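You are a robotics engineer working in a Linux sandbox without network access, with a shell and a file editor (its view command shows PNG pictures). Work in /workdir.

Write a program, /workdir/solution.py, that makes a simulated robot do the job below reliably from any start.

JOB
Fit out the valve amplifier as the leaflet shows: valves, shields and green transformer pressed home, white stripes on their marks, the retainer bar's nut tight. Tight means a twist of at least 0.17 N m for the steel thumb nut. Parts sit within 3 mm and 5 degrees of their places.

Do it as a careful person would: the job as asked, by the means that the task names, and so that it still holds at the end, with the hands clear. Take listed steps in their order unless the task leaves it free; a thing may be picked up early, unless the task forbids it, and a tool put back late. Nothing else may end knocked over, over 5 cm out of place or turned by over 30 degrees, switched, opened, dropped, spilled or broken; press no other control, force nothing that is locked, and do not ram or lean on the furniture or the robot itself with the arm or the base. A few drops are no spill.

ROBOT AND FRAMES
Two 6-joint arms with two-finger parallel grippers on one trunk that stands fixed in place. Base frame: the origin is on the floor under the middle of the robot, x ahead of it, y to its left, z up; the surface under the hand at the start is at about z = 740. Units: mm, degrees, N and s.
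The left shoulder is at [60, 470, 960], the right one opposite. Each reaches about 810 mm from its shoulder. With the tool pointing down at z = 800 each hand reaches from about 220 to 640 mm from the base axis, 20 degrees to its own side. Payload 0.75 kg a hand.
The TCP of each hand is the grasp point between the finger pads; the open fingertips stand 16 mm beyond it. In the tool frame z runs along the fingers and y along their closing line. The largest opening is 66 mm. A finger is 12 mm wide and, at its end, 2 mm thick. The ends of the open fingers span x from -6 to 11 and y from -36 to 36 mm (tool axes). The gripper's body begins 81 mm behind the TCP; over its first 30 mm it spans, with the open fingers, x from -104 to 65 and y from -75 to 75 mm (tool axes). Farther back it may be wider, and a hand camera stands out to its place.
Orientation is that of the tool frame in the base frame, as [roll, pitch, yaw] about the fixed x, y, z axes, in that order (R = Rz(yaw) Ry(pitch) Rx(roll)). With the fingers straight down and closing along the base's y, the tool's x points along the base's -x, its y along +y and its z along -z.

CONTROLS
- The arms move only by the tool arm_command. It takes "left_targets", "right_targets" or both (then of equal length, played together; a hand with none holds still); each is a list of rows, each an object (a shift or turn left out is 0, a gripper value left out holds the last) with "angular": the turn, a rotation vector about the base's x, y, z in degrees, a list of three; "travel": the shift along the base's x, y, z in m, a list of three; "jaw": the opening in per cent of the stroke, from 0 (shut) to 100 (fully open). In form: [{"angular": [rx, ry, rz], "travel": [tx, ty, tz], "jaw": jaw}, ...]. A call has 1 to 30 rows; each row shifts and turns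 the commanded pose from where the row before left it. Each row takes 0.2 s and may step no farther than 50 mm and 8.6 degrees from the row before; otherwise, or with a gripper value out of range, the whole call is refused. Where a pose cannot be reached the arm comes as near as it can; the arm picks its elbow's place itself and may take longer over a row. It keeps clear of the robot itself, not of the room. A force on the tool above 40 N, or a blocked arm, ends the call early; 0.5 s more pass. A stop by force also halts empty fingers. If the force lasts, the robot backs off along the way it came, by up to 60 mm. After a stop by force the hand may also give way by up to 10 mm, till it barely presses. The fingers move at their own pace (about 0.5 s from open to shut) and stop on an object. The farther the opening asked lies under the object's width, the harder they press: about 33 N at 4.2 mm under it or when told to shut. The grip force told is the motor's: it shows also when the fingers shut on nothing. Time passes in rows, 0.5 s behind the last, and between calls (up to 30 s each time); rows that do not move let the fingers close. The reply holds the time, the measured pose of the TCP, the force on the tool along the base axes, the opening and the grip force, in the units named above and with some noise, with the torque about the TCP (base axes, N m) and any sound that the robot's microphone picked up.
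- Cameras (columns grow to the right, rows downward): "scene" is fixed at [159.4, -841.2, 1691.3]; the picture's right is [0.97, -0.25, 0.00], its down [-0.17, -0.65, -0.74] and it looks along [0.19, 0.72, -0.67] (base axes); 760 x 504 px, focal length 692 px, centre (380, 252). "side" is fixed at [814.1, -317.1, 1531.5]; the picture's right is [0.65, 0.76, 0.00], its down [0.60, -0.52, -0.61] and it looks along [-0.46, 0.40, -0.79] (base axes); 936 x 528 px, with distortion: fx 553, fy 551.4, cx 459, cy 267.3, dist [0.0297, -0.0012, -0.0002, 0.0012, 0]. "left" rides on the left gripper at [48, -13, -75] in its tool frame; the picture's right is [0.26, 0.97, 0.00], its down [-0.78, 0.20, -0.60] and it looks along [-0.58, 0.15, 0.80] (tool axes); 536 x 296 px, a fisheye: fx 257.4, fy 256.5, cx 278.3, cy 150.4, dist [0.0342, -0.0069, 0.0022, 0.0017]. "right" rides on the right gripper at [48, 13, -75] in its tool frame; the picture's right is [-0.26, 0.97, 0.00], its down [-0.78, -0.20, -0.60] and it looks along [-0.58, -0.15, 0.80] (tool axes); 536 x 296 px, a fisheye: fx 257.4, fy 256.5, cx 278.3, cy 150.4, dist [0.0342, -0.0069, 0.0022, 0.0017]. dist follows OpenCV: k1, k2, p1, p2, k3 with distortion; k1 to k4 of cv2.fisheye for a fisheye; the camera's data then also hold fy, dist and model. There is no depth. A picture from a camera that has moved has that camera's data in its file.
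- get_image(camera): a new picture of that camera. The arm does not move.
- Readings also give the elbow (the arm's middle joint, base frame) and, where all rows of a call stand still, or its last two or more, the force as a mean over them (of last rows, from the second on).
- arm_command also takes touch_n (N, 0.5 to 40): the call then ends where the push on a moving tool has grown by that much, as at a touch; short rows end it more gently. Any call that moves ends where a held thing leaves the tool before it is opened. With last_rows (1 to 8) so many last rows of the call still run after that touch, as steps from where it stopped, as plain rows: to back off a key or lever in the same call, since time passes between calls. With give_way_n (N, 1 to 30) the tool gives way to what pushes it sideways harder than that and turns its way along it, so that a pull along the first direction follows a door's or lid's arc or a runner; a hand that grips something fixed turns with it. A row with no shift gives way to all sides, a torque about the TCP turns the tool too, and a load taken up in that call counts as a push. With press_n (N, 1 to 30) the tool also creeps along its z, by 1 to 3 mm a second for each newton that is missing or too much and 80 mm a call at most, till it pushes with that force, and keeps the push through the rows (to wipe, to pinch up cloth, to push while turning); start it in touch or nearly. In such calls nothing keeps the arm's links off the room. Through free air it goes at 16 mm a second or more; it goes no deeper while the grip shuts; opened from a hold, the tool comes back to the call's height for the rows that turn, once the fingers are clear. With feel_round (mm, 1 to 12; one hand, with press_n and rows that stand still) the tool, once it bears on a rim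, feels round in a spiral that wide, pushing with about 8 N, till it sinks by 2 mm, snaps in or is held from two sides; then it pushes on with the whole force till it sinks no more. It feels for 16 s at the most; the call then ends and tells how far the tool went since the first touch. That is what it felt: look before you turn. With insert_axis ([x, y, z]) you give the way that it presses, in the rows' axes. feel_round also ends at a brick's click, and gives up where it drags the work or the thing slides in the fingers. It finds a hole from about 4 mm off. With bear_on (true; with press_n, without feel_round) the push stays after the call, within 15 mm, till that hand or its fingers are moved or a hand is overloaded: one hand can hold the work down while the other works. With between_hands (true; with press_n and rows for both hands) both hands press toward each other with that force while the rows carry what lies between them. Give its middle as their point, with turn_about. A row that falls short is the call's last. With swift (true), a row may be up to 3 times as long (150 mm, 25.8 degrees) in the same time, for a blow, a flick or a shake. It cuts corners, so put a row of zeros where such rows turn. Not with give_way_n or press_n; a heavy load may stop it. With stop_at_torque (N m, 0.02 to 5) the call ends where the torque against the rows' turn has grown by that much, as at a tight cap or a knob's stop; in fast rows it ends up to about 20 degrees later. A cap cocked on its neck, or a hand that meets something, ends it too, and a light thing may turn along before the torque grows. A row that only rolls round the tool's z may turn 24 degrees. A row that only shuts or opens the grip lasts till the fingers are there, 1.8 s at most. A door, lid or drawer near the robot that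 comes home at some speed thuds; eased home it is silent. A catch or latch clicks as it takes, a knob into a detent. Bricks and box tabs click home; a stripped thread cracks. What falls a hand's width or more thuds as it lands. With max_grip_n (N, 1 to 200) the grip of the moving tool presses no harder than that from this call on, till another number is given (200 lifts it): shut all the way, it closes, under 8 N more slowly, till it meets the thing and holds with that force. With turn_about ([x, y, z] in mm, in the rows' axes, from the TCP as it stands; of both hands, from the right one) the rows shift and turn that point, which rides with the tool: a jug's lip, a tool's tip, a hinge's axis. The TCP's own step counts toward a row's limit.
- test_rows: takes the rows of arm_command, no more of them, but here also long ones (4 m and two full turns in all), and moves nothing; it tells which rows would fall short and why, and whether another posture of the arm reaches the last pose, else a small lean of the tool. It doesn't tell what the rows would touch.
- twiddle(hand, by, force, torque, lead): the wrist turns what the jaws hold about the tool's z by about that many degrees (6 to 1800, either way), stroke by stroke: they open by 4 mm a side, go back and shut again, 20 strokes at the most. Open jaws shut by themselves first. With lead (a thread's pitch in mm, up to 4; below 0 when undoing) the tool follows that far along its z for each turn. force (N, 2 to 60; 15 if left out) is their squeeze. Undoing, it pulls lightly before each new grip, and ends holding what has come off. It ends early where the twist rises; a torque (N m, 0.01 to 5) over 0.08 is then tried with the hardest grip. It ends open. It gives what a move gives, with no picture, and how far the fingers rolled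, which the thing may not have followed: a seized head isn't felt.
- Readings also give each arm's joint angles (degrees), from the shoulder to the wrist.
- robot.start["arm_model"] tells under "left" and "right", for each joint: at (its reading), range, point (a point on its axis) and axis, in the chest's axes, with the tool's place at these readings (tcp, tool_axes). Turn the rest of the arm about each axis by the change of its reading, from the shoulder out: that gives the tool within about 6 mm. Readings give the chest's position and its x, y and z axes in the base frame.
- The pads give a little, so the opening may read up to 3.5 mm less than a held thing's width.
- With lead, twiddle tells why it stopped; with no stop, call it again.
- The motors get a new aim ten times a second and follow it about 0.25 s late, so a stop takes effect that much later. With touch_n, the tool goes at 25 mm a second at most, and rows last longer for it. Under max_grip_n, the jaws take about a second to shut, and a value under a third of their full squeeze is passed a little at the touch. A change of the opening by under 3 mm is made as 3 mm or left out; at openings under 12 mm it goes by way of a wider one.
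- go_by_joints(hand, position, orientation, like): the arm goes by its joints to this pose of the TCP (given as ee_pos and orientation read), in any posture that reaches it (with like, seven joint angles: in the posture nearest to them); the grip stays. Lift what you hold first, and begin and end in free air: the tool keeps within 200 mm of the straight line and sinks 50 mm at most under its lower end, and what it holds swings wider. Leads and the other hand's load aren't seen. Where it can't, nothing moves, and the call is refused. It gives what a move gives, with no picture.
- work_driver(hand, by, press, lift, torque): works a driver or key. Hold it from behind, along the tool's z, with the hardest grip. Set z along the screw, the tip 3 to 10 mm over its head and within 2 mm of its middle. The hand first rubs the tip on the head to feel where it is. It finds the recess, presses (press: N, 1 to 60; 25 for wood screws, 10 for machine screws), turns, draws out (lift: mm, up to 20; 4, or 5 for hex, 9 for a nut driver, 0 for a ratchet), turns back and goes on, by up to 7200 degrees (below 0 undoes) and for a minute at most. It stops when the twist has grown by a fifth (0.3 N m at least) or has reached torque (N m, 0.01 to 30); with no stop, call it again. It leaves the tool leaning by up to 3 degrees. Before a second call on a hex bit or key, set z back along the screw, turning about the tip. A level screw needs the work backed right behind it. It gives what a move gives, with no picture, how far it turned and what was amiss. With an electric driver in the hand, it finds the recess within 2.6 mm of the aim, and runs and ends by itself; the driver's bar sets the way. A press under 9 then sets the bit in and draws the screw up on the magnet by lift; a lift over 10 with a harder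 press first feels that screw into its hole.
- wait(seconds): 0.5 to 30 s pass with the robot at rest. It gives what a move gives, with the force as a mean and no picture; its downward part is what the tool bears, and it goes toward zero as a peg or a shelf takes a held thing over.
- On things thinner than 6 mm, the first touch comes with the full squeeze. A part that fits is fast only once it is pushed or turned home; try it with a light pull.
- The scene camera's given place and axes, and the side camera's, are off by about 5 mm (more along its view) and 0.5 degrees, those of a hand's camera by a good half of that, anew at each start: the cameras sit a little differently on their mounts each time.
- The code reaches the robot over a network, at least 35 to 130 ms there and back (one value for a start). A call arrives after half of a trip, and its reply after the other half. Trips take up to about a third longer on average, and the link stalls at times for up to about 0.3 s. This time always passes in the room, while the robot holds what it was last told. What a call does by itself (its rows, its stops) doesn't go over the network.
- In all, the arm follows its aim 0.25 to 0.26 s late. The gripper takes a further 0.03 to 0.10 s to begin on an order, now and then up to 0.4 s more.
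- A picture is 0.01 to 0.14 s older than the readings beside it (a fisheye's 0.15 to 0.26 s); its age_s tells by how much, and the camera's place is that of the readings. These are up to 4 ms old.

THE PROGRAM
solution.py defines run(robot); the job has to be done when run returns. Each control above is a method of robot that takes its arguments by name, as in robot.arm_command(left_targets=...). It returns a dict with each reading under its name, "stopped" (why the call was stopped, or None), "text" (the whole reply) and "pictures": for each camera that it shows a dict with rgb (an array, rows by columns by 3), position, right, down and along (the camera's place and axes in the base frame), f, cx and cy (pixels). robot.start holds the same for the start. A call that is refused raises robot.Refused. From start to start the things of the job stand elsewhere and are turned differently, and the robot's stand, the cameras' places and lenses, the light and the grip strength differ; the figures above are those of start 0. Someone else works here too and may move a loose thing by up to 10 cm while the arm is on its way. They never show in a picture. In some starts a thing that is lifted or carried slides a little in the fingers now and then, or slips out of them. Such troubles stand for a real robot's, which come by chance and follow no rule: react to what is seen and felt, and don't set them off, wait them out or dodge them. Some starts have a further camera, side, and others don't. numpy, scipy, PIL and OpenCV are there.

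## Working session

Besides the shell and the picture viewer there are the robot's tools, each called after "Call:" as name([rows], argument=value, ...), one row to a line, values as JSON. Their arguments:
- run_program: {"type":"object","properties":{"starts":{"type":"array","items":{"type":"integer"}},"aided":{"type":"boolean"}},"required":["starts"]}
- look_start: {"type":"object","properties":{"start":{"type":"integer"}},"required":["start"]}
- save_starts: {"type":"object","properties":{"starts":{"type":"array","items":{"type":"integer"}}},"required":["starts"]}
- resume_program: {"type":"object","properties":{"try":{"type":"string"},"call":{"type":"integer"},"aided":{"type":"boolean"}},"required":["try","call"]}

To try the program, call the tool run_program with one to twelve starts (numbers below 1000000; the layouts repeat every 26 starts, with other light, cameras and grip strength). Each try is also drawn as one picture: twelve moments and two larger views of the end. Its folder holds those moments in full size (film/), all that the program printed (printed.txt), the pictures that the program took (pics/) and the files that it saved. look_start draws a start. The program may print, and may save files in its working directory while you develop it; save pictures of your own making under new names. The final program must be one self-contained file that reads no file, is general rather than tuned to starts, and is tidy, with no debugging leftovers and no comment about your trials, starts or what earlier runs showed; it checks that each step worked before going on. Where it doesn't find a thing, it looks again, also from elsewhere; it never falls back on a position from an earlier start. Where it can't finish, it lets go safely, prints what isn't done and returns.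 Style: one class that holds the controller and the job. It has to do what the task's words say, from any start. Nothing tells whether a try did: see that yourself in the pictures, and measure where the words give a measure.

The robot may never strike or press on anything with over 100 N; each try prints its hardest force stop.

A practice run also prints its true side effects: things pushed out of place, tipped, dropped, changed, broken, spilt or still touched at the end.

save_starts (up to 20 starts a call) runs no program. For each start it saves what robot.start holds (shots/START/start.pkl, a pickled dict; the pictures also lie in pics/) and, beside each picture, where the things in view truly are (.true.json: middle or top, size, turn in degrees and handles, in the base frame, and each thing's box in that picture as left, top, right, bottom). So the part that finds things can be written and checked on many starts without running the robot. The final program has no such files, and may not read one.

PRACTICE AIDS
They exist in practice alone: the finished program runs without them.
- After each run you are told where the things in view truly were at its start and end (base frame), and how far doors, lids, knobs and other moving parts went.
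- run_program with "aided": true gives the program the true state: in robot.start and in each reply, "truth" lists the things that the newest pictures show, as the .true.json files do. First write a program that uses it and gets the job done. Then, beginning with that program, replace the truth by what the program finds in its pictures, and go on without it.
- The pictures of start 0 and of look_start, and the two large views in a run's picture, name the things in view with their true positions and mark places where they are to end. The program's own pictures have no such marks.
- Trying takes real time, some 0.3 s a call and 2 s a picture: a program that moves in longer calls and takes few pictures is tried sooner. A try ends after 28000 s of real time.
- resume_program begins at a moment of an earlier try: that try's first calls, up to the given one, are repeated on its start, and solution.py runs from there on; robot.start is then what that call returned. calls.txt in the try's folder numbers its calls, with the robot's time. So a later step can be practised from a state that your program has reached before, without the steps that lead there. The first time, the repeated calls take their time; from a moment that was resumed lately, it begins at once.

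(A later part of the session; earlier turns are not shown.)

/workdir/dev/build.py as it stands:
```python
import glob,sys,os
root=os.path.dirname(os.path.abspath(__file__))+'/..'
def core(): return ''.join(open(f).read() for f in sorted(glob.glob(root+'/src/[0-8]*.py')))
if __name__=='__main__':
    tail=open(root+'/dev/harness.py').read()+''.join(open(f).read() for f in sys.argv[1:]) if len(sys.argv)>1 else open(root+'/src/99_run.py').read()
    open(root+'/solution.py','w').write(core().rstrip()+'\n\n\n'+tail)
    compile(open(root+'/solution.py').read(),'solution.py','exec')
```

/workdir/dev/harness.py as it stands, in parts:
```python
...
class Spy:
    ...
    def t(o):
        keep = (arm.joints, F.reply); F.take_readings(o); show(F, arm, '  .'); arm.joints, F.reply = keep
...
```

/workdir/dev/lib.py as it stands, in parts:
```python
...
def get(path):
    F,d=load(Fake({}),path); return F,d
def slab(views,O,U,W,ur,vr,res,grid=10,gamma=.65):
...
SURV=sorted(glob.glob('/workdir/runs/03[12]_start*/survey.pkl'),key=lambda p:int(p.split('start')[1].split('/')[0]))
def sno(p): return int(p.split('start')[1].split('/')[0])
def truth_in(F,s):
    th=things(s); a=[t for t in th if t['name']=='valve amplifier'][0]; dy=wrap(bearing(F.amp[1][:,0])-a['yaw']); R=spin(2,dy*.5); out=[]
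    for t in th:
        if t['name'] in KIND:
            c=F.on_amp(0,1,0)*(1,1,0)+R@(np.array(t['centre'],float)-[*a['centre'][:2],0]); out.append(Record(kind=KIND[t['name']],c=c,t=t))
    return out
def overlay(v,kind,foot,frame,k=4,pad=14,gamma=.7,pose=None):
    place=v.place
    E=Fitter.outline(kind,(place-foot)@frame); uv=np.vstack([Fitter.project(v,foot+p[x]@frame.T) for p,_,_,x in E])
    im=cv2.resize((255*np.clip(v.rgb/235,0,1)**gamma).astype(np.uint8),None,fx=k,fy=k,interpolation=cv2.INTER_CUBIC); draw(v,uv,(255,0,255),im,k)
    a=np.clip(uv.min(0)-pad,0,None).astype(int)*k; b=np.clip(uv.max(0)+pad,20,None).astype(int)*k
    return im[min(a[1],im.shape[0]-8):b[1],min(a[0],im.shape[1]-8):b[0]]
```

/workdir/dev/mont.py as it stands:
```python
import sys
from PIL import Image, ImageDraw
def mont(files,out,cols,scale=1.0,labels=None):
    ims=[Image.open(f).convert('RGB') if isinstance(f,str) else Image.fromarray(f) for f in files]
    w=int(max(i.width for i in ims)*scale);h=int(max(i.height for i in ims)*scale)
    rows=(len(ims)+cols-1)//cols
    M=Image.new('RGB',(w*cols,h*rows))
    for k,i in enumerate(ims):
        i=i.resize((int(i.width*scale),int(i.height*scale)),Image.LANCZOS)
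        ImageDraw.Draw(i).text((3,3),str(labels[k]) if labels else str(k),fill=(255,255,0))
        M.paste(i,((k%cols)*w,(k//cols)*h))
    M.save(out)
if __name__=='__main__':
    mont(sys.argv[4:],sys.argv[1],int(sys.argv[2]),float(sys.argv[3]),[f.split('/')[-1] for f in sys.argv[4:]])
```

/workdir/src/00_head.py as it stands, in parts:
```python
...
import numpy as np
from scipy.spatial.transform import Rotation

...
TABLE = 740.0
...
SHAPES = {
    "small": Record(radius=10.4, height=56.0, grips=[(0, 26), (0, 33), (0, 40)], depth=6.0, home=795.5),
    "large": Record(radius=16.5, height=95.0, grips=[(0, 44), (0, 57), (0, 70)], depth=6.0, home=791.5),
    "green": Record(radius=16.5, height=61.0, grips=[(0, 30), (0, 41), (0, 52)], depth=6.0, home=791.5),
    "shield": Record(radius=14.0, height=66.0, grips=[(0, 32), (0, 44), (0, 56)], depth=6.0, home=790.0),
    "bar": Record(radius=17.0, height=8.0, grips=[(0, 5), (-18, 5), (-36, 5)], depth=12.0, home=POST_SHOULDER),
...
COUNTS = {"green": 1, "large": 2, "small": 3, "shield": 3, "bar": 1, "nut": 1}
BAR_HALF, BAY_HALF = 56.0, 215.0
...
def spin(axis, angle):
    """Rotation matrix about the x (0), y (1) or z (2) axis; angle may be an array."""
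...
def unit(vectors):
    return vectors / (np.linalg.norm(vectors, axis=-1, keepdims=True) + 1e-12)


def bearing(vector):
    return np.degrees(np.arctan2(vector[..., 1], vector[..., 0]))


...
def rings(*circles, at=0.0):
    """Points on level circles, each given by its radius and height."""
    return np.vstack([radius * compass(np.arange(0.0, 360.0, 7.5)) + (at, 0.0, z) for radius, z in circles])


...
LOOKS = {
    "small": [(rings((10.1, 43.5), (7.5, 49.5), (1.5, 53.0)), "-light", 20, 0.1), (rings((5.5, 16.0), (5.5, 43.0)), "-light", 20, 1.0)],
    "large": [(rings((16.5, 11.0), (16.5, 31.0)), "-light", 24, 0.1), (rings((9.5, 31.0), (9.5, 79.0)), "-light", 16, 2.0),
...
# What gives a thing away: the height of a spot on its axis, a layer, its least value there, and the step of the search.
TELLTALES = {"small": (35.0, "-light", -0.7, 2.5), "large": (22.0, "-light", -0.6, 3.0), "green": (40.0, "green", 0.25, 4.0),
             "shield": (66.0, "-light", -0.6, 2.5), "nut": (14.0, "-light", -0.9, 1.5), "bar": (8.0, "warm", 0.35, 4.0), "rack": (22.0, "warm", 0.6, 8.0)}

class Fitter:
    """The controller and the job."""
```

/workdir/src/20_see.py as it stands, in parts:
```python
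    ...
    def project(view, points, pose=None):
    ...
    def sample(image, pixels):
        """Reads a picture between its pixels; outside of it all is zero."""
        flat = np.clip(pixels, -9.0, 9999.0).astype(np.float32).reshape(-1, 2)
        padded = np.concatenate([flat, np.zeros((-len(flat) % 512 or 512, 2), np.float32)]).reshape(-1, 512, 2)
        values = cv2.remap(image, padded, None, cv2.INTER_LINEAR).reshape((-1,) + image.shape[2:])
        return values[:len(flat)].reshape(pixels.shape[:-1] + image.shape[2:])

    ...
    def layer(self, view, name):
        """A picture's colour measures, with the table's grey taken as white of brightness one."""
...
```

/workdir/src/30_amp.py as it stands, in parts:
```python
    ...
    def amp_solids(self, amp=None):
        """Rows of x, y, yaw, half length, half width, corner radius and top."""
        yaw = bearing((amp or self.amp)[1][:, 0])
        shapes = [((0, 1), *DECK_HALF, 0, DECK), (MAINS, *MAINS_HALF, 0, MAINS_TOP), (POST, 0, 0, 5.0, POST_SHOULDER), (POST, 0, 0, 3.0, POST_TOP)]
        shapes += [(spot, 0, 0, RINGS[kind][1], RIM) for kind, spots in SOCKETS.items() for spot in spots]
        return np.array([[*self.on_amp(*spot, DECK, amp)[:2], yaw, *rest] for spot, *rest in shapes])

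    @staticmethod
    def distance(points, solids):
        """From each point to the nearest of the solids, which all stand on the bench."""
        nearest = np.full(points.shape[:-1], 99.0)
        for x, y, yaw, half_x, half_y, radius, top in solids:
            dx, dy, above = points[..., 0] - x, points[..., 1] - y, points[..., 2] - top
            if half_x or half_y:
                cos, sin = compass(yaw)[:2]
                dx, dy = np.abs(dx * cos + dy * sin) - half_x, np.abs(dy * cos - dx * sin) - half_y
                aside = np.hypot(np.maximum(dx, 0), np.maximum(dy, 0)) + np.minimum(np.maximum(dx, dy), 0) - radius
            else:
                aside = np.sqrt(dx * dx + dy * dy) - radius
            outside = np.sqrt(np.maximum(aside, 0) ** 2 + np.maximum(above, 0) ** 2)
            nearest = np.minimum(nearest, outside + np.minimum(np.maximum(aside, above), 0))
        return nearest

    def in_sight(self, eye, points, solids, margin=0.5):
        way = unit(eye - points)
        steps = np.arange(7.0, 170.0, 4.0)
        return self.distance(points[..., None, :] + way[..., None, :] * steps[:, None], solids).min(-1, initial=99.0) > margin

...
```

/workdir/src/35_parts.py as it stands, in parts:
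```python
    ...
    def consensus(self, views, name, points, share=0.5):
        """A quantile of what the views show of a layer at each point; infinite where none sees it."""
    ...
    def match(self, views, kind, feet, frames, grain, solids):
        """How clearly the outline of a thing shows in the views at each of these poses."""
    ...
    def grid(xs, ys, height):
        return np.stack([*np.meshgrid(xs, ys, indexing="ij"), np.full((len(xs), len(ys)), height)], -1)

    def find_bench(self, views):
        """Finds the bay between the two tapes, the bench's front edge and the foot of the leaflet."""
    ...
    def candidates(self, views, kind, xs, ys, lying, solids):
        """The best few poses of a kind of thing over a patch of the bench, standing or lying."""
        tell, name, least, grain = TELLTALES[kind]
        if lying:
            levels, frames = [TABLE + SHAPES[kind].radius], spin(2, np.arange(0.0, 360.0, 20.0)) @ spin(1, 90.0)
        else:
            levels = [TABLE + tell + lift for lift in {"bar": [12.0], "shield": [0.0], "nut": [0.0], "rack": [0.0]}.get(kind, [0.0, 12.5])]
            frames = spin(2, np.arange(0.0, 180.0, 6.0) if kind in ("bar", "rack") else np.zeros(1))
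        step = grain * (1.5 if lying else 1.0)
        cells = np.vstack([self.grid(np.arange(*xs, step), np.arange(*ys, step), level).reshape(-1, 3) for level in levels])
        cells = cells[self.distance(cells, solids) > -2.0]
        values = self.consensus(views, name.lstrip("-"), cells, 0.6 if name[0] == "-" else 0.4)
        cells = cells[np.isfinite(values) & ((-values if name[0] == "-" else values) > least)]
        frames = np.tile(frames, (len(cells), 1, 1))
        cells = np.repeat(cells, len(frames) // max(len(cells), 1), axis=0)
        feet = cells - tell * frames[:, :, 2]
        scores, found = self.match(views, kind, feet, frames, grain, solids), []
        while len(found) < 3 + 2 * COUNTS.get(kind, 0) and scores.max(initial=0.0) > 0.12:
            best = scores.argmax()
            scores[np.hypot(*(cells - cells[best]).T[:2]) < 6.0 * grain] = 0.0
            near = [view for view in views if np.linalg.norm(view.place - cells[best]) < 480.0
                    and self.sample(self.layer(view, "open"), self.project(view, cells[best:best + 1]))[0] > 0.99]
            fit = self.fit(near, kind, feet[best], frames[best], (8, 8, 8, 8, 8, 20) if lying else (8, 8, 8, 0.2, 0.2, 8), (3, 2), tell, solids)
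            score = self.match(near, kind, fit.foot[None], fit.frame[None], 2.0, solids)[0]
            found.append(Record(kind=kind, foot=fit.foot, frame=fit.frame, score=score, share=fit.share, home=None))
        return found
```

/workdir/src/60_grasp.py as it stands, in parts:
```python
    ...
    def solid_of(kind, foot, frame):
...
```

```bash
cd /workdir; cat >> src/35_parts.py <<'E'

    def find_parts(self, views, xs, ys):
        """Adds the parts that are still unaccounted for, as far as they show on this patch of the bench."""
        for kind in ("bar", "green", "large", "shield", "small", "nut"):
            missing = COUNTS[kind] - sum(part.kind == kind for part in self.parts)
            if not missing:
                continue
            solids = self.solids()
            found = self.candidates(views, kind, xs, ys, False, solids)
            if kind == "small" or kind in ("green", "large") and sum(part.score > 0.6 for part in found) < missing:
                found += self.candidates(views, kind, xs, ys, True, solids)
            for part in sorted(found, key=lambda part: -part.score - part.share / 2):
                axis = part.foot + np.linspace(0.3, 0.9, 5)[:, None] * SHAPES[kind].height * part.frame[:, 2]
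                apart = self.distance(axis, [other.solid for other in self.parts]).min() > min(SHAPES[kind].radius, 12.0) - 6.0
                if missing and apart and part.score + part.share / 2 > (0.7 if kind == "nut" else 0.55):
                    part.solid = self.solid_of(kind, part.foot, part.frame)
                    self.parts.append(part)
                    missing -= 1
            for view in views:
                view.layers = {name: view.layers[name] for name in ("open", "grey") if name in view.layers}

    def find_fixtures(self, views):
        """Finds the rack, and how high the things of the neighbouring bays stand."""
        racks = self.candidates(views, "rack", (self.front + 50.0, self.back - 50.0), (self.middle - 220.0, self.middle + 220.0), False, self.amp_solids())
        for rack in sorted(racks, key=lambda rack: -rack.score)[:1]:
            self.fixtures += [np.array([*rack.foot[:2], bearing(rack.frame[:, 0]), 105.0, 55.0, 0.0, TABLE + 22.0])] * (rack.score > 0.35)
        xs, ys, zs = (FIELD_LOW[axis] + FIELD_STEP * np.arange(FIELD_SIZE[axis]) for axis in range(3))
        beside = np.abs(np.abs(ys - self.middle) - BAY_HALF - 110.0) < 90.0
        taken = np.zeros(FIELD_SIZE, bool)
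        taken[:, beside, 0] = ((xs > self.front + 10.0) & (xs < self.back))[:, None]
        for level in np.flatnonzero(zs < TABLE + 110.0)[1:]:
            cells = self.grid(xs, ys[beside], zs[level])[taken[:, beside, level - 1]]
            taken[:, beside, level] = taken[:, beside, level - 1]
            stays = np.zeros(taken[:, beside, level].shape, bool)
            stays[taken[:, beside, level - 1]] = self.consensus(views, "vivid", cells, 0.2) > 0.3
            taken[:, beside, level] = ndimage.binary_opening(stays, np.ones((3, 3)))
        taken[..., 0] = False
        self.field = (ndimage.distance_transform_edt(~taken) * FIELD_STEP - FIELD_STEP / 2).astype(np.float32)
        self.taken = taken
E
python3 - <<'E'
s=open('/workdir/src/00_head.py').read()
s=s.replace('''from scipy.spatial''','''from scipy import ndimage
from scipy.spatial''')
s=s.replace('''LEANS =''','''FIELD_LOW, FIELD_STEP, FIELD_SIZE = np.array([200.0, -640.0, TABLE]), 6.0, (100, 210, 28)
LEANS =''')
open('/workdir/src/00_head.py','w').write(s)
s=open('/workdir/src/35_parts.py').read()
s=s.replace('''            taken[:, beside, level] = taken[:, beside, level - 1]
''','')
s=s.replace('''        cells = cells[np.isfinite(values) & ((-values if name[0] == "-" else values) > least)]
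''','''        cells = cells[np.isfinite(values) & ((-values if name[0] == "-" else values) > least)]
        if kind == "rack":
            cells = cells[np.sum(np.linalg.norm(cells - cells[:, None], axis=2) < 45.0, axis=1) > 75]
''')
open('/workdir/src/35_parts.py','w').write(s)
E
cat > dev/t6.py <<'E'
from lib import *
ims=[]
for p in SURV:
    s=sno(p)
    if str(s) not in sys.argv[2:]: continue
    F,d=get(p); V=d['views']; F.outlines={}; T=truth_in(F,s); t=time.process_time(); F.find_bench(V); F.find_fixtures(V); t1=time.process_time()-t
    F.find_parts(V,(F.front+5,F.back-10),(F.middle-250,F.middle+250)); out=[]
    for c in F.parts:
        h=SHAPES[c.kind].height; m=c.foot+c.frame[:,2]*h/2; n=min([t for t in T if t.kind==c.kind],key=lambda t:np.linalg.norm(t.c-m)); e=m-n.c
        out.append('%s%s %.2f %s'%(c.kind[:2],'L%.0f'%bearing(c.frame[:,2]) if c.frame[2,2]<.5 else '',c.score+c.share/2,('%.0f,%.0f,%.0f'%tuple(e) if np.linalg.norm(e)<25 else 'BAD[%.0f %.0f]'%(m[0],m[1]))))
    print(s,len(F.parts),'%.0fs %.0fs'%(t1,time.process_time()-t),len(F.fixtures),' | '.join(out))
    H=(F.taken.sum(2)*6)[::-1,::-1]; ims.append(cv2.applyColorMap((H*2).astype(np.uint8),cv2.COLORMAP_JET)[...,::-1])
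mont(ims,sys.argv[1],2,2.5)
E
cd dev; (python3 t6.py /tmp/a.png 0 1 2 3 4 5 6 > /tmp/a.txt 2>&1 & python3 t6.py /tmp/m.png 7 10 14 15 16 17 18 > /tmp/b.txt 2>&1; wait); cat /tmp/a.txt /tmp/b.txt
```

```text
Traceback (most recent call last):
  File "/workdir/dev/t6.py", line 6, in <module>
    F,d=get(p); V=d['views']; F.outlines={}; T=truth_in(F,s); t=time.process_time(); F.find_bench(V); F.find_fixtures(V); t1=time.process_time()-t
                                                                                                      ~~~~~~~~~~~~~~~^^^
  File "/tmp/core_4885.py", line 900, in find_fixtures
    self.fixtures += [np.array([*rack.foot[:2], bearing(rack.frame[:, 0]), 105.0, 55.0, 0.0, TABLE + 22.0])] * (rack.score > 0.35)
                     ~~~~~~~~~~~~~~~~~~~~~~~~~~~~~~~~~~~~~~~~~~~~~~~~~~~~~~~~~~~~~~~~~~~~~~~~~~~~~~~~~~~~~~~~^~~~~~~~~~~~~~~~~~~~~
TypeError: can't multiply sequence by non-int of type 'numpy.bool'
Traceback (most recent call last):
  File "/workdir/dev/t6.py", line 6, in <module>
    F,d=get(p); V=d['views']; F.outlines={}; T=truth_in(F,s); t=time.process_time(); F.find_bench(V); F.find_fixtures(V); t1=time.process_time()-t
                                                                                                      ~~~~~~~~~~~~~~~^^^
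  File "/tmp/core_4886.py", line 900, in find_fixtures
    self.fixtures += [np.array([*rack.foot[:2], bearing(rack.frame[:, 0]), 105.0, 55.0, 0.0, TABLE + 22.0])] * (rack.score > 0.35)
                     ~~~~~~~~~~~~~~~~~~~~~~~~~~~~~~~~~~~~~~~~~~~~~~~~~~~~~~~~~~~~~~~~~~~~~~~~~~~~~~~~~~~~~~~~^~~~~~~~~~~~~~~~~~~~~
TypeError: can't multiply sequence by non-int of type 'numpy.bool'
```

```bash
cd /workdir; python3 - <<'E'
s=open('/workdir/src/35_parts.py').read()
s=s.replace('''        for rack in sorted(racks, key=lambda rack: -rack.score)[:1]:
            self.fixtures += [np.array([*rack.foot[:2], bearing(rack.frame[:, 0]), 105.0, 55.0, 0.0, TABLE + 22.0])] * (rack.score > 0.35)
''','''        for rack in sorted((rack for rack in racks if rack.score > 0.3), key=lambda rack: -rack.score)[:1]:
            self.fixtures.append(np.array([*rack.foot[:2], bearing(rack.frame[:, 0]), 105.0, 55.0, 0.0, TABLE + 22.0]))
''')
open('/workdir/src/35_parts.py','w').write(s)
E
cd dev; (python3 t6.py /tmp/a.png 0 1 2 3 4 5 6 > /tmp/a.txt 2>&1 & python3 t6.py /tmp/m.png 7 10 14 15 16 17 18 > /tmp/b.txt 2>&1; wait); cat /tmp/a.txt /tmp/b.txt
```

```text
0 11 3s 23s 1 ba 1.08 0,0,-2 | gr 1.10 0,-1,-1 | la 1.17 0,-0,-0 | la 1.06 0,-0,1 | sh 1.15 0,-0,-1 | sh 1.14 0,1,-1 | sh 1.11 0,0,-0 | sm 1.19 0,-0,1 | sm 1.19 1,0,0 | sm 1.10 0,-1,-1 | nu 1.10 1,0,0
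1 11 2s 22s 1 ba 1.07 3,-2,-2 | gr 1.31 3,1,0 | la 1.19 3,-0,2 | la 1.17 3,-0,2 | sh 1.15 1,-2,-1 | sh 1.13 2,-1,-1 | sh 1.04 -1,-2,-1 | sm 1.13 1,-1,1 | sm 0.98 3,-1,1 | smL66 0.85 2,1,-0 | nu 1.06 -1,-1,-2
2 11 2s 25s 1 ba 1.05 0,-0,-0 | gr 1.07 0,1,-1 | la 1.21 1,1,1 | la 1.16 1,0,1 | sh 1.15 1,0,-1 | sh 1.15 0,-0,-1 | sh 0.91 0,1,-0 | sm 1.16 0,-0,1 | sm 1.06 1,-0,0 | sm 0.94 1,0,1 | nu 1.11 -0,1,-2
3 10 3s 23s 1 ba 1.01 2,-1,-2 | gr 1.32 1,1,0 | la 1.10 3,-1,0 | la 1.03 0,-1,0 | sh 1.13 1,-1,-1 | sh 1.13 -1,-1,-0 | sh 1.08 -0,-1,-0 | sm 1.25 2,1,2 | sm 1.25 3,2,1 | sm 1.22 0,1,0
4 11 3s 22s 1 ba 1.08 1,1,-1 | gr 1.17 1,-0,1 | la 1.19 1,1,0 | la 1.10 2,1,1 | sh 1.24 1,-0,-1 | sh 1.19 0,-1,-1 | sh 1.16 2,0,-1 | sm 1.25 1,1,1 | sm 1.15 0,-0,1 | smL3 0.58 BAD[536 -127] | nu 1.21 1,-0,-1
5 9 3s 20s 1 ba 1.11 1,-1,-1 | gr 1.19 1,-0,0 | la 1.17 0,-0,1 | la 1.14 1,-0,1 | sh 1.21 0,-1,-1 | sh 1.19 -0,-0,-1 | sm 1.13 1,1,1 | sm 1.08 1,0,1 | sm 0.95 1,-1,1
6 11 2s 25s 1 ba 1.01 -1,0,-1 | gr 1.08 -0,-1,1 | la 1.21 -1,2,0 | la 1.08 -0,-1,0 | sh 1.14 -1,1,-1 | sh 0.98 0,2,-1 | sh 0.97 0,1,-1 | smL-19 0.87 -1,6,0 | smL-55 0.85 0,0,-3 | smL-20 0.75 -1,2,-3 | nu 1.02 -1,1,-2
7 11 3s 27s 1 ba 1.08 0,-1,-0 | gr 1.04 0,-1,2 | la 1.14 0,-1,1 | la 0.91 -0,-1,-1 | sh 1.09 -0,-1,-1 | sh 0.99 -0,-0,-0 | sh 0.90 -1,0,0 | sm 1.11 0,-0,1 | sm 1.02 0,-1,1 | sm 0.89 1,-2,-0 | nu 0.99 0,-1,-1
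10 11 2s 35s 1 ba 1.07 -1,0,-1 | gr 1.00 -1,0,3 | la 1.16 -0,-1,1 | la 0.98 0,-1,-0 | sh 1.19 0,0,-1 | sh 1.09 1,0,-1 | sh 1.06 1,1,-1 | sm 1.18 0,0,0 | sm 1.15 -0,0,0 | sm 1.03 -1,-0,-0 | nu 1.05 0,0,-1
14 10 2s 23s 1 ba 1.04 0,-1,-2 | gr 1.13 1,-1,0 | la 1.08 1,-0,0 | la 1.00 3,-0,-0 | sh 1.16 -1,-1,-1 | sh 1.16 -1,-1,-0 | sh 1.16 -1,-1,-0 | sm 1.19 1,-1,0 | sm 1.04 1,-1,1 | smL102 0.66 BAD[420 -197]
15 11 2s 29s 1 ba 1.09 1,-2,-1 | gr 1.25 2,-2,-1 | la 1.19 3,-1,-1 | la 1.18 1,-1,1 | sh 1.15 -0,-1,-1 | sh 1.13 -0,-2,-1 | sh 0.91 -0,-1,-1 | sm 1.19 2,-0,-0 | sm 0.84 1,-2,1 | sm 0.71 -8,11,1 | nu 1.15 0,-2,-1
16 10 3s 29s 1 ba 1.06 1,0,-0 | gr 1.29 -0,-1,-0 | la 1.13 0,0,2 | la 0.89 0,-0,-0 | sh 1.25 -0,-0,-1 | sh 1.16 -1,-1,-0 | sm 1.23 1,0,1 | sm 1.14 -0,-1,2 | sm 1.07 0,-1,1 | nu 1.12 -0,-0,-1
17 11 2s 28s 1 ba 1.09 -0,0,-1 | gr 1.18 0,1,0 | la 1.23 -0,-0,1 | la 1.11 0,0,1 | sh 1.19 1,1,-0 | sh 1.18 0,1,-1 | sh 1.07 0,1,-1 | sm 1.35 -0,-0,1 | sm 1.11 -1,1,1 | smL-83 0.92 -2,-0,1 | nu 1.18 0,0,-1
18 11 2s 26s 1 ba 1.09 0,0,-1 | gr 1.16 2,-1,-1 | la 1.17 1,1,1 | la 0.83 0,1,-1 | sh 1.06 0,1,-1 | sh 0.96 1,1,-1 | sh 0.93 -0,1,-1 | sm 1.22 0,1,2 | sm 1.17 -0,-0,0 | smL149 0.94 -0,-0,-2 | nu 1.21 0,-0,-0
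```

View /tmp/m.png

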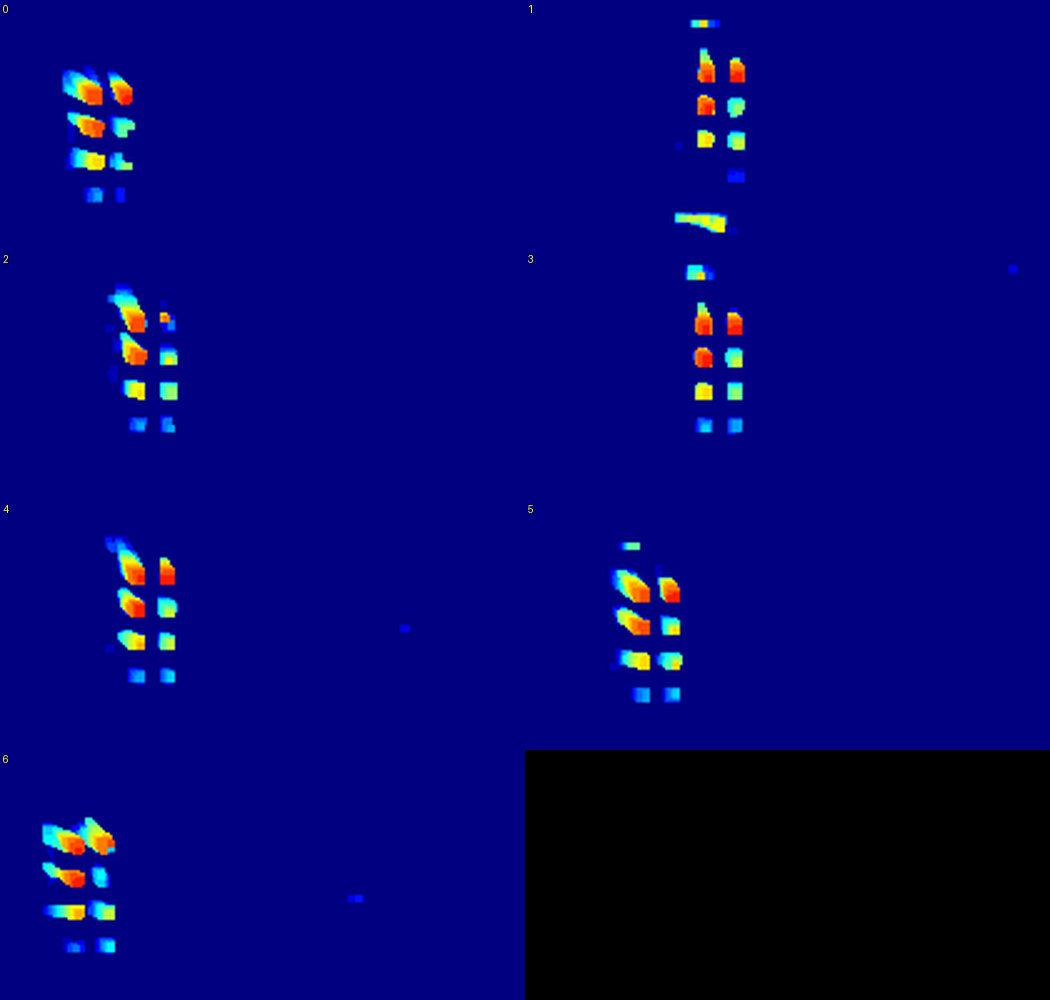

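```bash
cd /workdir/dev; cat >> lib.py <<'E'
def crops(F,V,c,n=5,half=55,size=260):
    c=np.array(c,float); L=[]
    for v in V:
        uv=F.project(v,c[None]); 
        if F.sample(F.layer(v,'open'),uv)[0]>.99: L.append((np.linalg.norm(c-v.place),v))
    out=[]
    for d,v in sorted(L,key=lambda e:e[0])[:n]:
        e=unit(c-v.place); U=unit(np.cross(e,[1,0,0.01])); W=np.cross(U,e)
        out.append(slab([Record(**{**v.__dict__,'rgb':v.rgb.astype(np.float32)})],c,U,W,(-half,half),(-half,half),2*half/size,grid=0,gamma=.75))
    return out
E
cat > t7.py <<'E'
from lib import *
ims=[]
for s,xy in ((4,(323,-129)),(14,(389,-169)),(15,(382,-224)),(6,(611,-5)),(17,(530,-227))):
    p=[q for q in SURV if sno(q)==s][0]; F,d=get(p); T=truth_in(F,s); c=min(T,key=lambda t:np.hypot(*(t.c[:2]-xy))).c
    ims+=crops(F,d['views'],c,7)
mont(ims,'/tmp/m.png',7,1)
E
python3 t7.py
```

```text
(no output)
```

View /tmp/m.png

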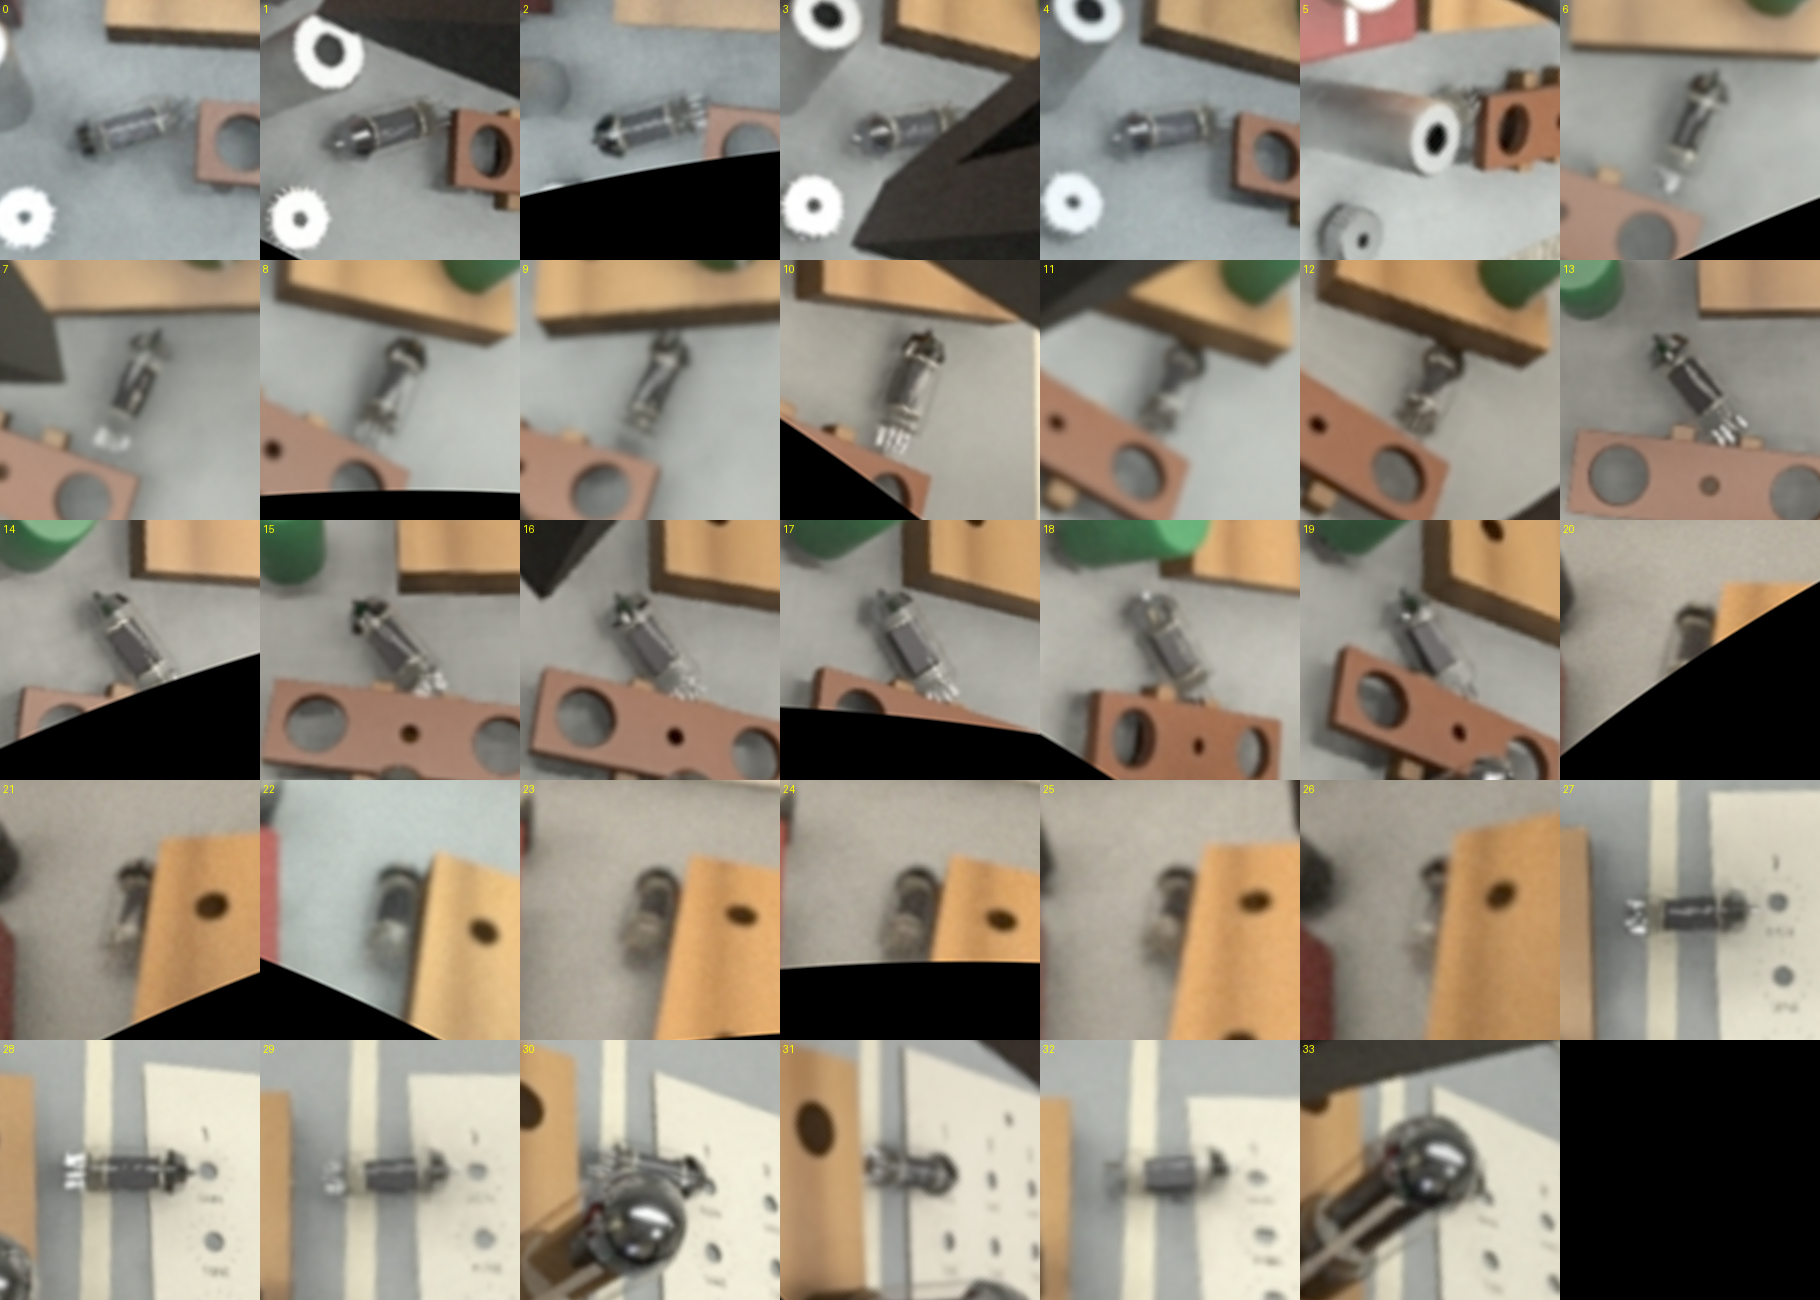

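```bash
cd /workdir; python3 - <<'E'
s=open('/workdir/src/35_parts.py').read()
a=s.index("        cells = np.vstack([self.grid(np.arange(*xs, step)"); b=s.index("        frames = np.tile(frames")
s=s[:a]+'''        cells = np.array([self.grid(np.arange(*xs, step), np.arange(*ys, step), level) for level in levels])
        values = np.nan_to_num(self.consensus(views, name.lstrip("-"), cells), posinf=float(name[0] == "-"))
        if name[0] == "-":
            values = np.minimum(ndimage.grey_closing(values, (1, 13, 13)), 1.3) - values
        elif kind in ("bar", "rack"):
            values = ndimage.uniform_filter(values, (1, 7, 7))
        cells = cells[(values > least) & (self.distance(cells, solids) > -2.0)]
'''+s[b:]
s=s.replace('''        cells = np.repeat(cells, len(frames) // max(len(cells), 1), axis=0)
''','''        cells = np.repeat(cells, len(frames) // max(len(cells), 1), axis=0)
''')
open('/workdir/src/35_parts.py','w').write(s)
s=open('/workdir/src/00_head.py').read()
a=s.index("TELLTALES ="); b=s.index("\n\nclass Fitter")
s=s[:a]+'''TELLTALES = {"small": (33.0, "-light", 0.17, 2.5), "large": (22.0, "-light", 0.25, 3.0), "green": (40.0, "green", 0.25, 4.0),
             "shield": (66.0, "-light", 0.3, 2.5), "nut": (14.0, "-light", 0.2, 1.5), "bar": (8.0, "warm", 0.4, 4.0), "rack": (22.0, "warm", 0.75, 8.0)}
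'''+s[b:]
s=s.replace('''"small": [(rings((10.1, 43.5), (7.5, 49.5), (1.5, 53.0)), "-light", 20, 0.1), (rings((5.5, 16.0), (5.5, 43.0)), "-light", 20, 1.0)],''','''"small": [(rings((10.1, 43.5), (7.5, 49.5), (1.5, 53.0)), "-light", 20, 0.1), (rings((6.0, 17.0), (6.0, 43.0)), "-light", 24, 1.0)],''')
open('/workdir/src/00_head.py','w').write(s)
E
sed -i 's/F.middle-250,F.middle+250/F.middle-290,F.middle+290/; /^mont/d' dev/t6.py
cd dev; (python3 t6.py /tmp/a.png 0 1 2 3 4 5 6 > /tmp/a.txt 2>&1 & python3 t6.py /tmp/m.png 7 10 14 15 16 17 18 > /tmp/b.txt 2>&1; wait); cat /tmp/a.txt /tmp/b.txt | sed 's/ba [^|]*| gr [^|]*| la [^|]*| la [^|]*|//'
```

```text
0 11 1s 50s 0  sh 1.15 0,-0,-1 | sh 1.14 0,1,-1 | sh 1.11 0,0,-0 | sm 1.19 1,0,0 | sm 1.17 0,-0,1 | sm 1.13 1,-1,-1 | nu 1.10 1,0,0
1 11 1s 46s 0  sh 1.15 1,-2,-1 | sh 1.13 2,-1,-1 | sh 1.04 -1,-2,-1 | sm 1.13 1,-1,1 | sm 0.98 3,-1,1 | smL64 0.94 2,1,-0 | nu 1.07 -1,-1,-2
2 11 1s 46s 0  sh 1.15 1,0,-1 | sh 1.15 0,-0,-1 | sh 0.91 0,1,-0 | sm 1.13 0,-0,1 | sm 1.08 1,-0,0 | sm 0.93 1,0,1 | nu 1.11 -0,1,-2
3 10 1s 49s 0  sh 1.13 1,-1,-1 | sh 1.13 -1,-1,-0 | sh 1.08 -0,-1,-0 | sm 1.27 0,1,0 | sm 1.25 3,2,1 | sm 1.25 2,1,2
4 11 1s 49s 0  sh 1.24 1,-0,-1 | sh 1.19 0,-1,-1 | sh 1.16 2,0,-1 | sm 1.26 1,1,1 | sm 1.14 0,-0,1 | smL106 0.96 1,-0,1 | nu 1.21 1,-0,-1
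5 10 1s 43s 0  sh 1.21 0,-1,-1 | sh 1.19 -0,-0,-1 | sh 1.08 -0,-0,0 | sm 1.14 1,1,1 | sm 1.07 1,0,1 | sm 0.96 1,-1,1
6 11 1s 43s 0  sh 1.14 -1,1,-1 | sh 0.98 0,2,-1 | sh 0.97 0,1,-1 | smL-54 0.90 0,0,-3 | smL-18 0.86 -1,5,0 | smL-179 0.82 BAD[615 -107] | nu 1.02 -1,1,-2
7 11 1s 46s 0  sh 1.09 -0,-1,-1 | sh 0.99 -0,-0,-0 | sh 0.90 -1,0,0 | sm 1.11 0,-0,1 | sm 1.02 0,-1,1 | sm 0.95 1,-2,0 | nu 1.02 0,-1,-0
10 11 1s 52s 0  sh 1.19 0,0,-1 | sh 1.09 1,0,-1 | sh 1.06 1,1,-1 | sm 1.17 -0,0,0 | sm 1.15 0,0,0 | sm 1.01 -1,-0,0 | nu 1.05 0,0,-0
14 11 1s 45s 0  sh 1.16 -1,-1,-1 | sh 1.16 -1,-1,-0 | sh 1.16 -1,-1,-0 | sm 1.21 1,-1,0 | sm 1.03 1,-1,1 | smL-32 0.88 3,0,-4 | nu 1.09 2,-2,-2
15 11 1s 51s 0  sh 1.15 -0,-1,-1 | sh 1.13 -0,-2,-1 | sh 0.91 -0,-1,-1 | sm 1.22 2,-1,0 | sm 0.86 1,-1,1 | sm 0.74 -8,11,1 | nu 1.14 0,-2,-1
16 11 1s 53s 0  sh 1.25 -0,-0,-1 | sh 1.16 -1,-1,-0 | sh 1.11 -1,0,-1 | sm 1.27 1,0,2 | sm 1.12 -0,-1,2 | sm 1.01 0,-1,1 | nu 1.13 -0,-0,-1
17 11 1s 46s 0  sh 1.19 1,1,-0 | sh 1.18 0,1,-1 | sh 1.07 0,1,-1 | sm 1.34 -0,-0,1 | sm 1.12 -1,1,1 | smL-84 0.99 -1,-0,0 | nu 1.17 0,0,-1
18 11 1s 48s 0  sh 1.06 0,1,-1 | sh 0.96 1,1,-1 | sh 0.93 -0,1,-1 | sm 1.26 0,1,2 | sm 1.13 -0,-0,0 | smL150 0.95 0,-0,-1 | nu 1.23 0,-0,-0
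```

```bash
cd /workdir; sed -i 's/"warm", 0.75, 8.0/"warm", 0.55, 8.0/' src/00_head.py; cd dev; python3 -m cProfile -s tottime t6.py /tmp/a.png 15 | head -24 | cut -c1-200
```

```text
15 11 3s 37s 1 ba 1.09 1,-2,-1 | gr 1.25 2,-2,-1 | la 1.19 3,-1,-1 | la 1.17 1,-1,1 | sh 1.15 -0,-1,-1 | sh 1.13 -0,-2,-1 | sh 0.91 -0,-1,-1 | sm 1.22 2,-1,0 | sm 0.86 1,-1,1 | sm 0.72 -8,11,0 | nu 1.
         3488027 function calls (3470958 primitive calls) in 27.648 seconds

   Ordered by: internal time

   ncalls  tottime  percall  cumtime  percall filename:lineno(function)
     3269   13.658    0.004   14.009    0.004 core_4991.py:559(distance)
    49159    4.534    0.000    4.738    0.000 core_4991.py:420(project)
       58    1.457    0.025   20.072    0.346 core_4991.py:771(match)
    84793    1.210    0.000    1.210    0.000 {method 'reduce' of 'numpy.ufunc' objects}
     3214    1.006    0.000   15.147    0.005 core_4991.py:575(in_sight)
    14694    0.701    0.000    0.701    0.000 {remap}
12604/12220    0.356    0.000    1.233    0.000 core_4991.py:468(layer)
    21545    0.313    0.000    0.322    0.000 _methods.py:98(_clip)
    43628    0.312    0.000    0.335    0.000 core_4991.py:740(flat)
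       27    0.211    0.008    2.328    0.086 core_4991.py:760(consensus)
      352    0.195    0.001    0.195    0.001 {GaussianBlur}
     1500    0.165    0.000    1.042    0.001 core_4991.py:823(misfit)
    70254    0.157    0.000    0.157    0.000 {method 'astype' of 'numpy.ndarray' objects}
        1    0.157    0.157    0.350    0.350 <string>:28(load)
    14694    0.148    0.000    1.160    0.000 core_4991.py:443(sample)
     1094    0.146    0.000    1.077    0.001 core_4991.py:733(outline)
    23627    0.134    0.000    0.615    0.000 _linalg.py:2623(norm)
    22890    0.121    0.000    0.324    0.000 core_4991.py:101(compass)
```

```bash
cd /workdir; python3 - <<'E'
s=open('/workdir/src/30_amp.py').read()
a=s.index("    def in_sight("); b=s.index("    @staticmethod\n    def segment")
s=s[:a]+'''    @staticmethod
    def in_sight(eye, points, solids, margin=0.5):
        """Whether the line from each point to the eye clears the solids."""
        way = unit(eye - points)
        start, clear = points + 7.0 * way, np.ones(len(points), bool)
        for x, y, yaw, half_x, half_y, radius, top in solids:
            length = (top + margin - start[:, 2]) / np.maximum(way[:, 2], 0.05)
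            origin, ahead = (start - (x, y, 0.0)) @ spin(2, yaw)[:, :2], way @ spin(2, yaw)[:, :2] + 1e-9
            if half_x or half_y:
                half = (np.array([half_x, half_y]) + radius + margin) * np.sign(ahead)
                enter, leave = (-half - origin) / ahead, (half - origin) / ahead
                clear &= np.maximum(np.maximum(*enter.T), 0.0) > np.minimum(np.minimum(*leave.T), length)
            else:
                nearest = np.clip(-np.sum(origin * ahead, axis=1) / np.sum(ahead * ahead, axis=1), 0.0, length)
                clear &= (length < 0.0) | (np.hypot(*(origin + nearest[:, None] * ahead).T) > radius + margin)
        return clear

'''+s[b:]
open('/workdir/src/30_amp.py','w').write(s)
s=open('/workdir/src/35_parts.py').read()
s=s.replace('''        scores, found = self.match(views, kind, feet, frames, grain, solids), []
''','''        if len(views) > 12:
            likely = np.argsort(-self.match(views[::3], kind, feet, frames, grain, solids))[:len(feet) // 6 + 300]
            cells, feet, frames = cells[likely], feet[likely], frames[likely]
        scores, found = self.match(views, kind, feet, frames, grain, solids), []
''')
open('/workdir/src/35_parts.py','w').write(s)
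E
cat > dev/t8.py <<'E'
from lib import *
ims=[]
for s,xy in ((15,(382,-224)),(14,(389,-169)),(6,(611,-5)),(6,(406,-135))):
    p=[q for q in SURV if sno(q)==s][0]; F,d=get(p); F.outlines={}; T=truth_in(F,s); c=min(T,key=lambda t:np.hypot(*(t.c[:2]-xy))).c; V=d['views']; F.find_bench(V); F.find_fixtures(V)
    for ly in (0,1):
        C=F.candidates(V,'small',(c[0]-30,c[0]+30),(c[1]-30,c[1]+30),ly,F.solids())
        print(s,ly,[('%.2f %.2f'%(q.score,q.share),(q.foot+q.frame[:,2]*28-c).round(0).tolist(),round(bearing(q.frame[:,2])),round(q.frame[2,2],2)) for q in C[:3]])
    q=C[0]; L=sorted([v for v in V if F.sample(F.layer(v,'open'),F.project(v,c[None]))[0]>.99],key=lambda v:np.linalg.norm(v.place-c))
    ims+=[overlay(v,'small',q.foot,q.frame,5,12) for v in L[:5]]
mont(ims,'/tmp/m.png',5,1)
E
cd dev; python3 t8.py
```

```text
15 0 [('0.19 0.29', [-30.0, 29.0, 19.0], -21, np.float64(1.0)), ('0.17 0.32', [-15.0, 2.0, 18.0], 91, np.float64(1.0)), ('0.17 0.23', [22.0, 8.0, 14.0], -68, np.float64(1.0))]
15 1 [('0.46 0.54', [-0.0, 3.0, 1.0], 44, np.float64(-0.11)), ('0.32 0.39', [25.0, 5.0, 2.0], -44, np.float64(-0.13)), ('0.34 0.56', [-11.0, -6.0, 1.0], 34, np.float64(-0.16))]
14 0 [('0.27 0.35', [20.0, -7.0, 16.0], 104, np.float64(1.0)), ('0.18 0.26', [10.0, 1.0, 18.0], -103, np.float64(1.0)), ('0.11 0.16', [1.0, 17.0, 30.0], -152, np.float64(1.0))]
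14 1 [('0.52 0.71', [4.0, 1.0, -3.0], -35, np.float64(0.1)), ('0.35 0.42', [18.0, -6.0, -1.0], -16, np.float64(0.07)), ('0.25 0.26', [30.0, 12.0, 4.0], -139, np.float64(-0.02))]
6 0 [('0.28 0.31', [-28.0, -3.0, 15.0], -15, np.float64(1.0)), ('0.25 0.28', [-4.0, -5.0, 16.0], 166, np.float64(1.0))]
6 1 [('0.44 0.52', [-0.0, -3.0, -4.0], -5, np.float64(0.18)), ('0.39 0.31', [-27.0, -8.0, 5.0], 166, np.float64(-0.14)), ('0.38 0.46', [-14.0, -9.0, 4.0], 2, np.float64(-0.03))]
6 0 [('0.23 0.31', [-9.0, 12.0, 19.0], 31, np.float64(1.0)), ('0.10 0.19', [-12.0, 23.0, 28.0], 39, np.float64(1.0))]
6 1 [('0.52 0.64', [-1.0, 5.0, 0.0], -18, np.float64(0.03)), ('0.41 0.50', [-13.0, 2.0, -2.0], 0, np.float64(-0.16)), ('0.37 0.46', [24.0, -12.0, -4.0], 128, np.float64(0.22))]
```

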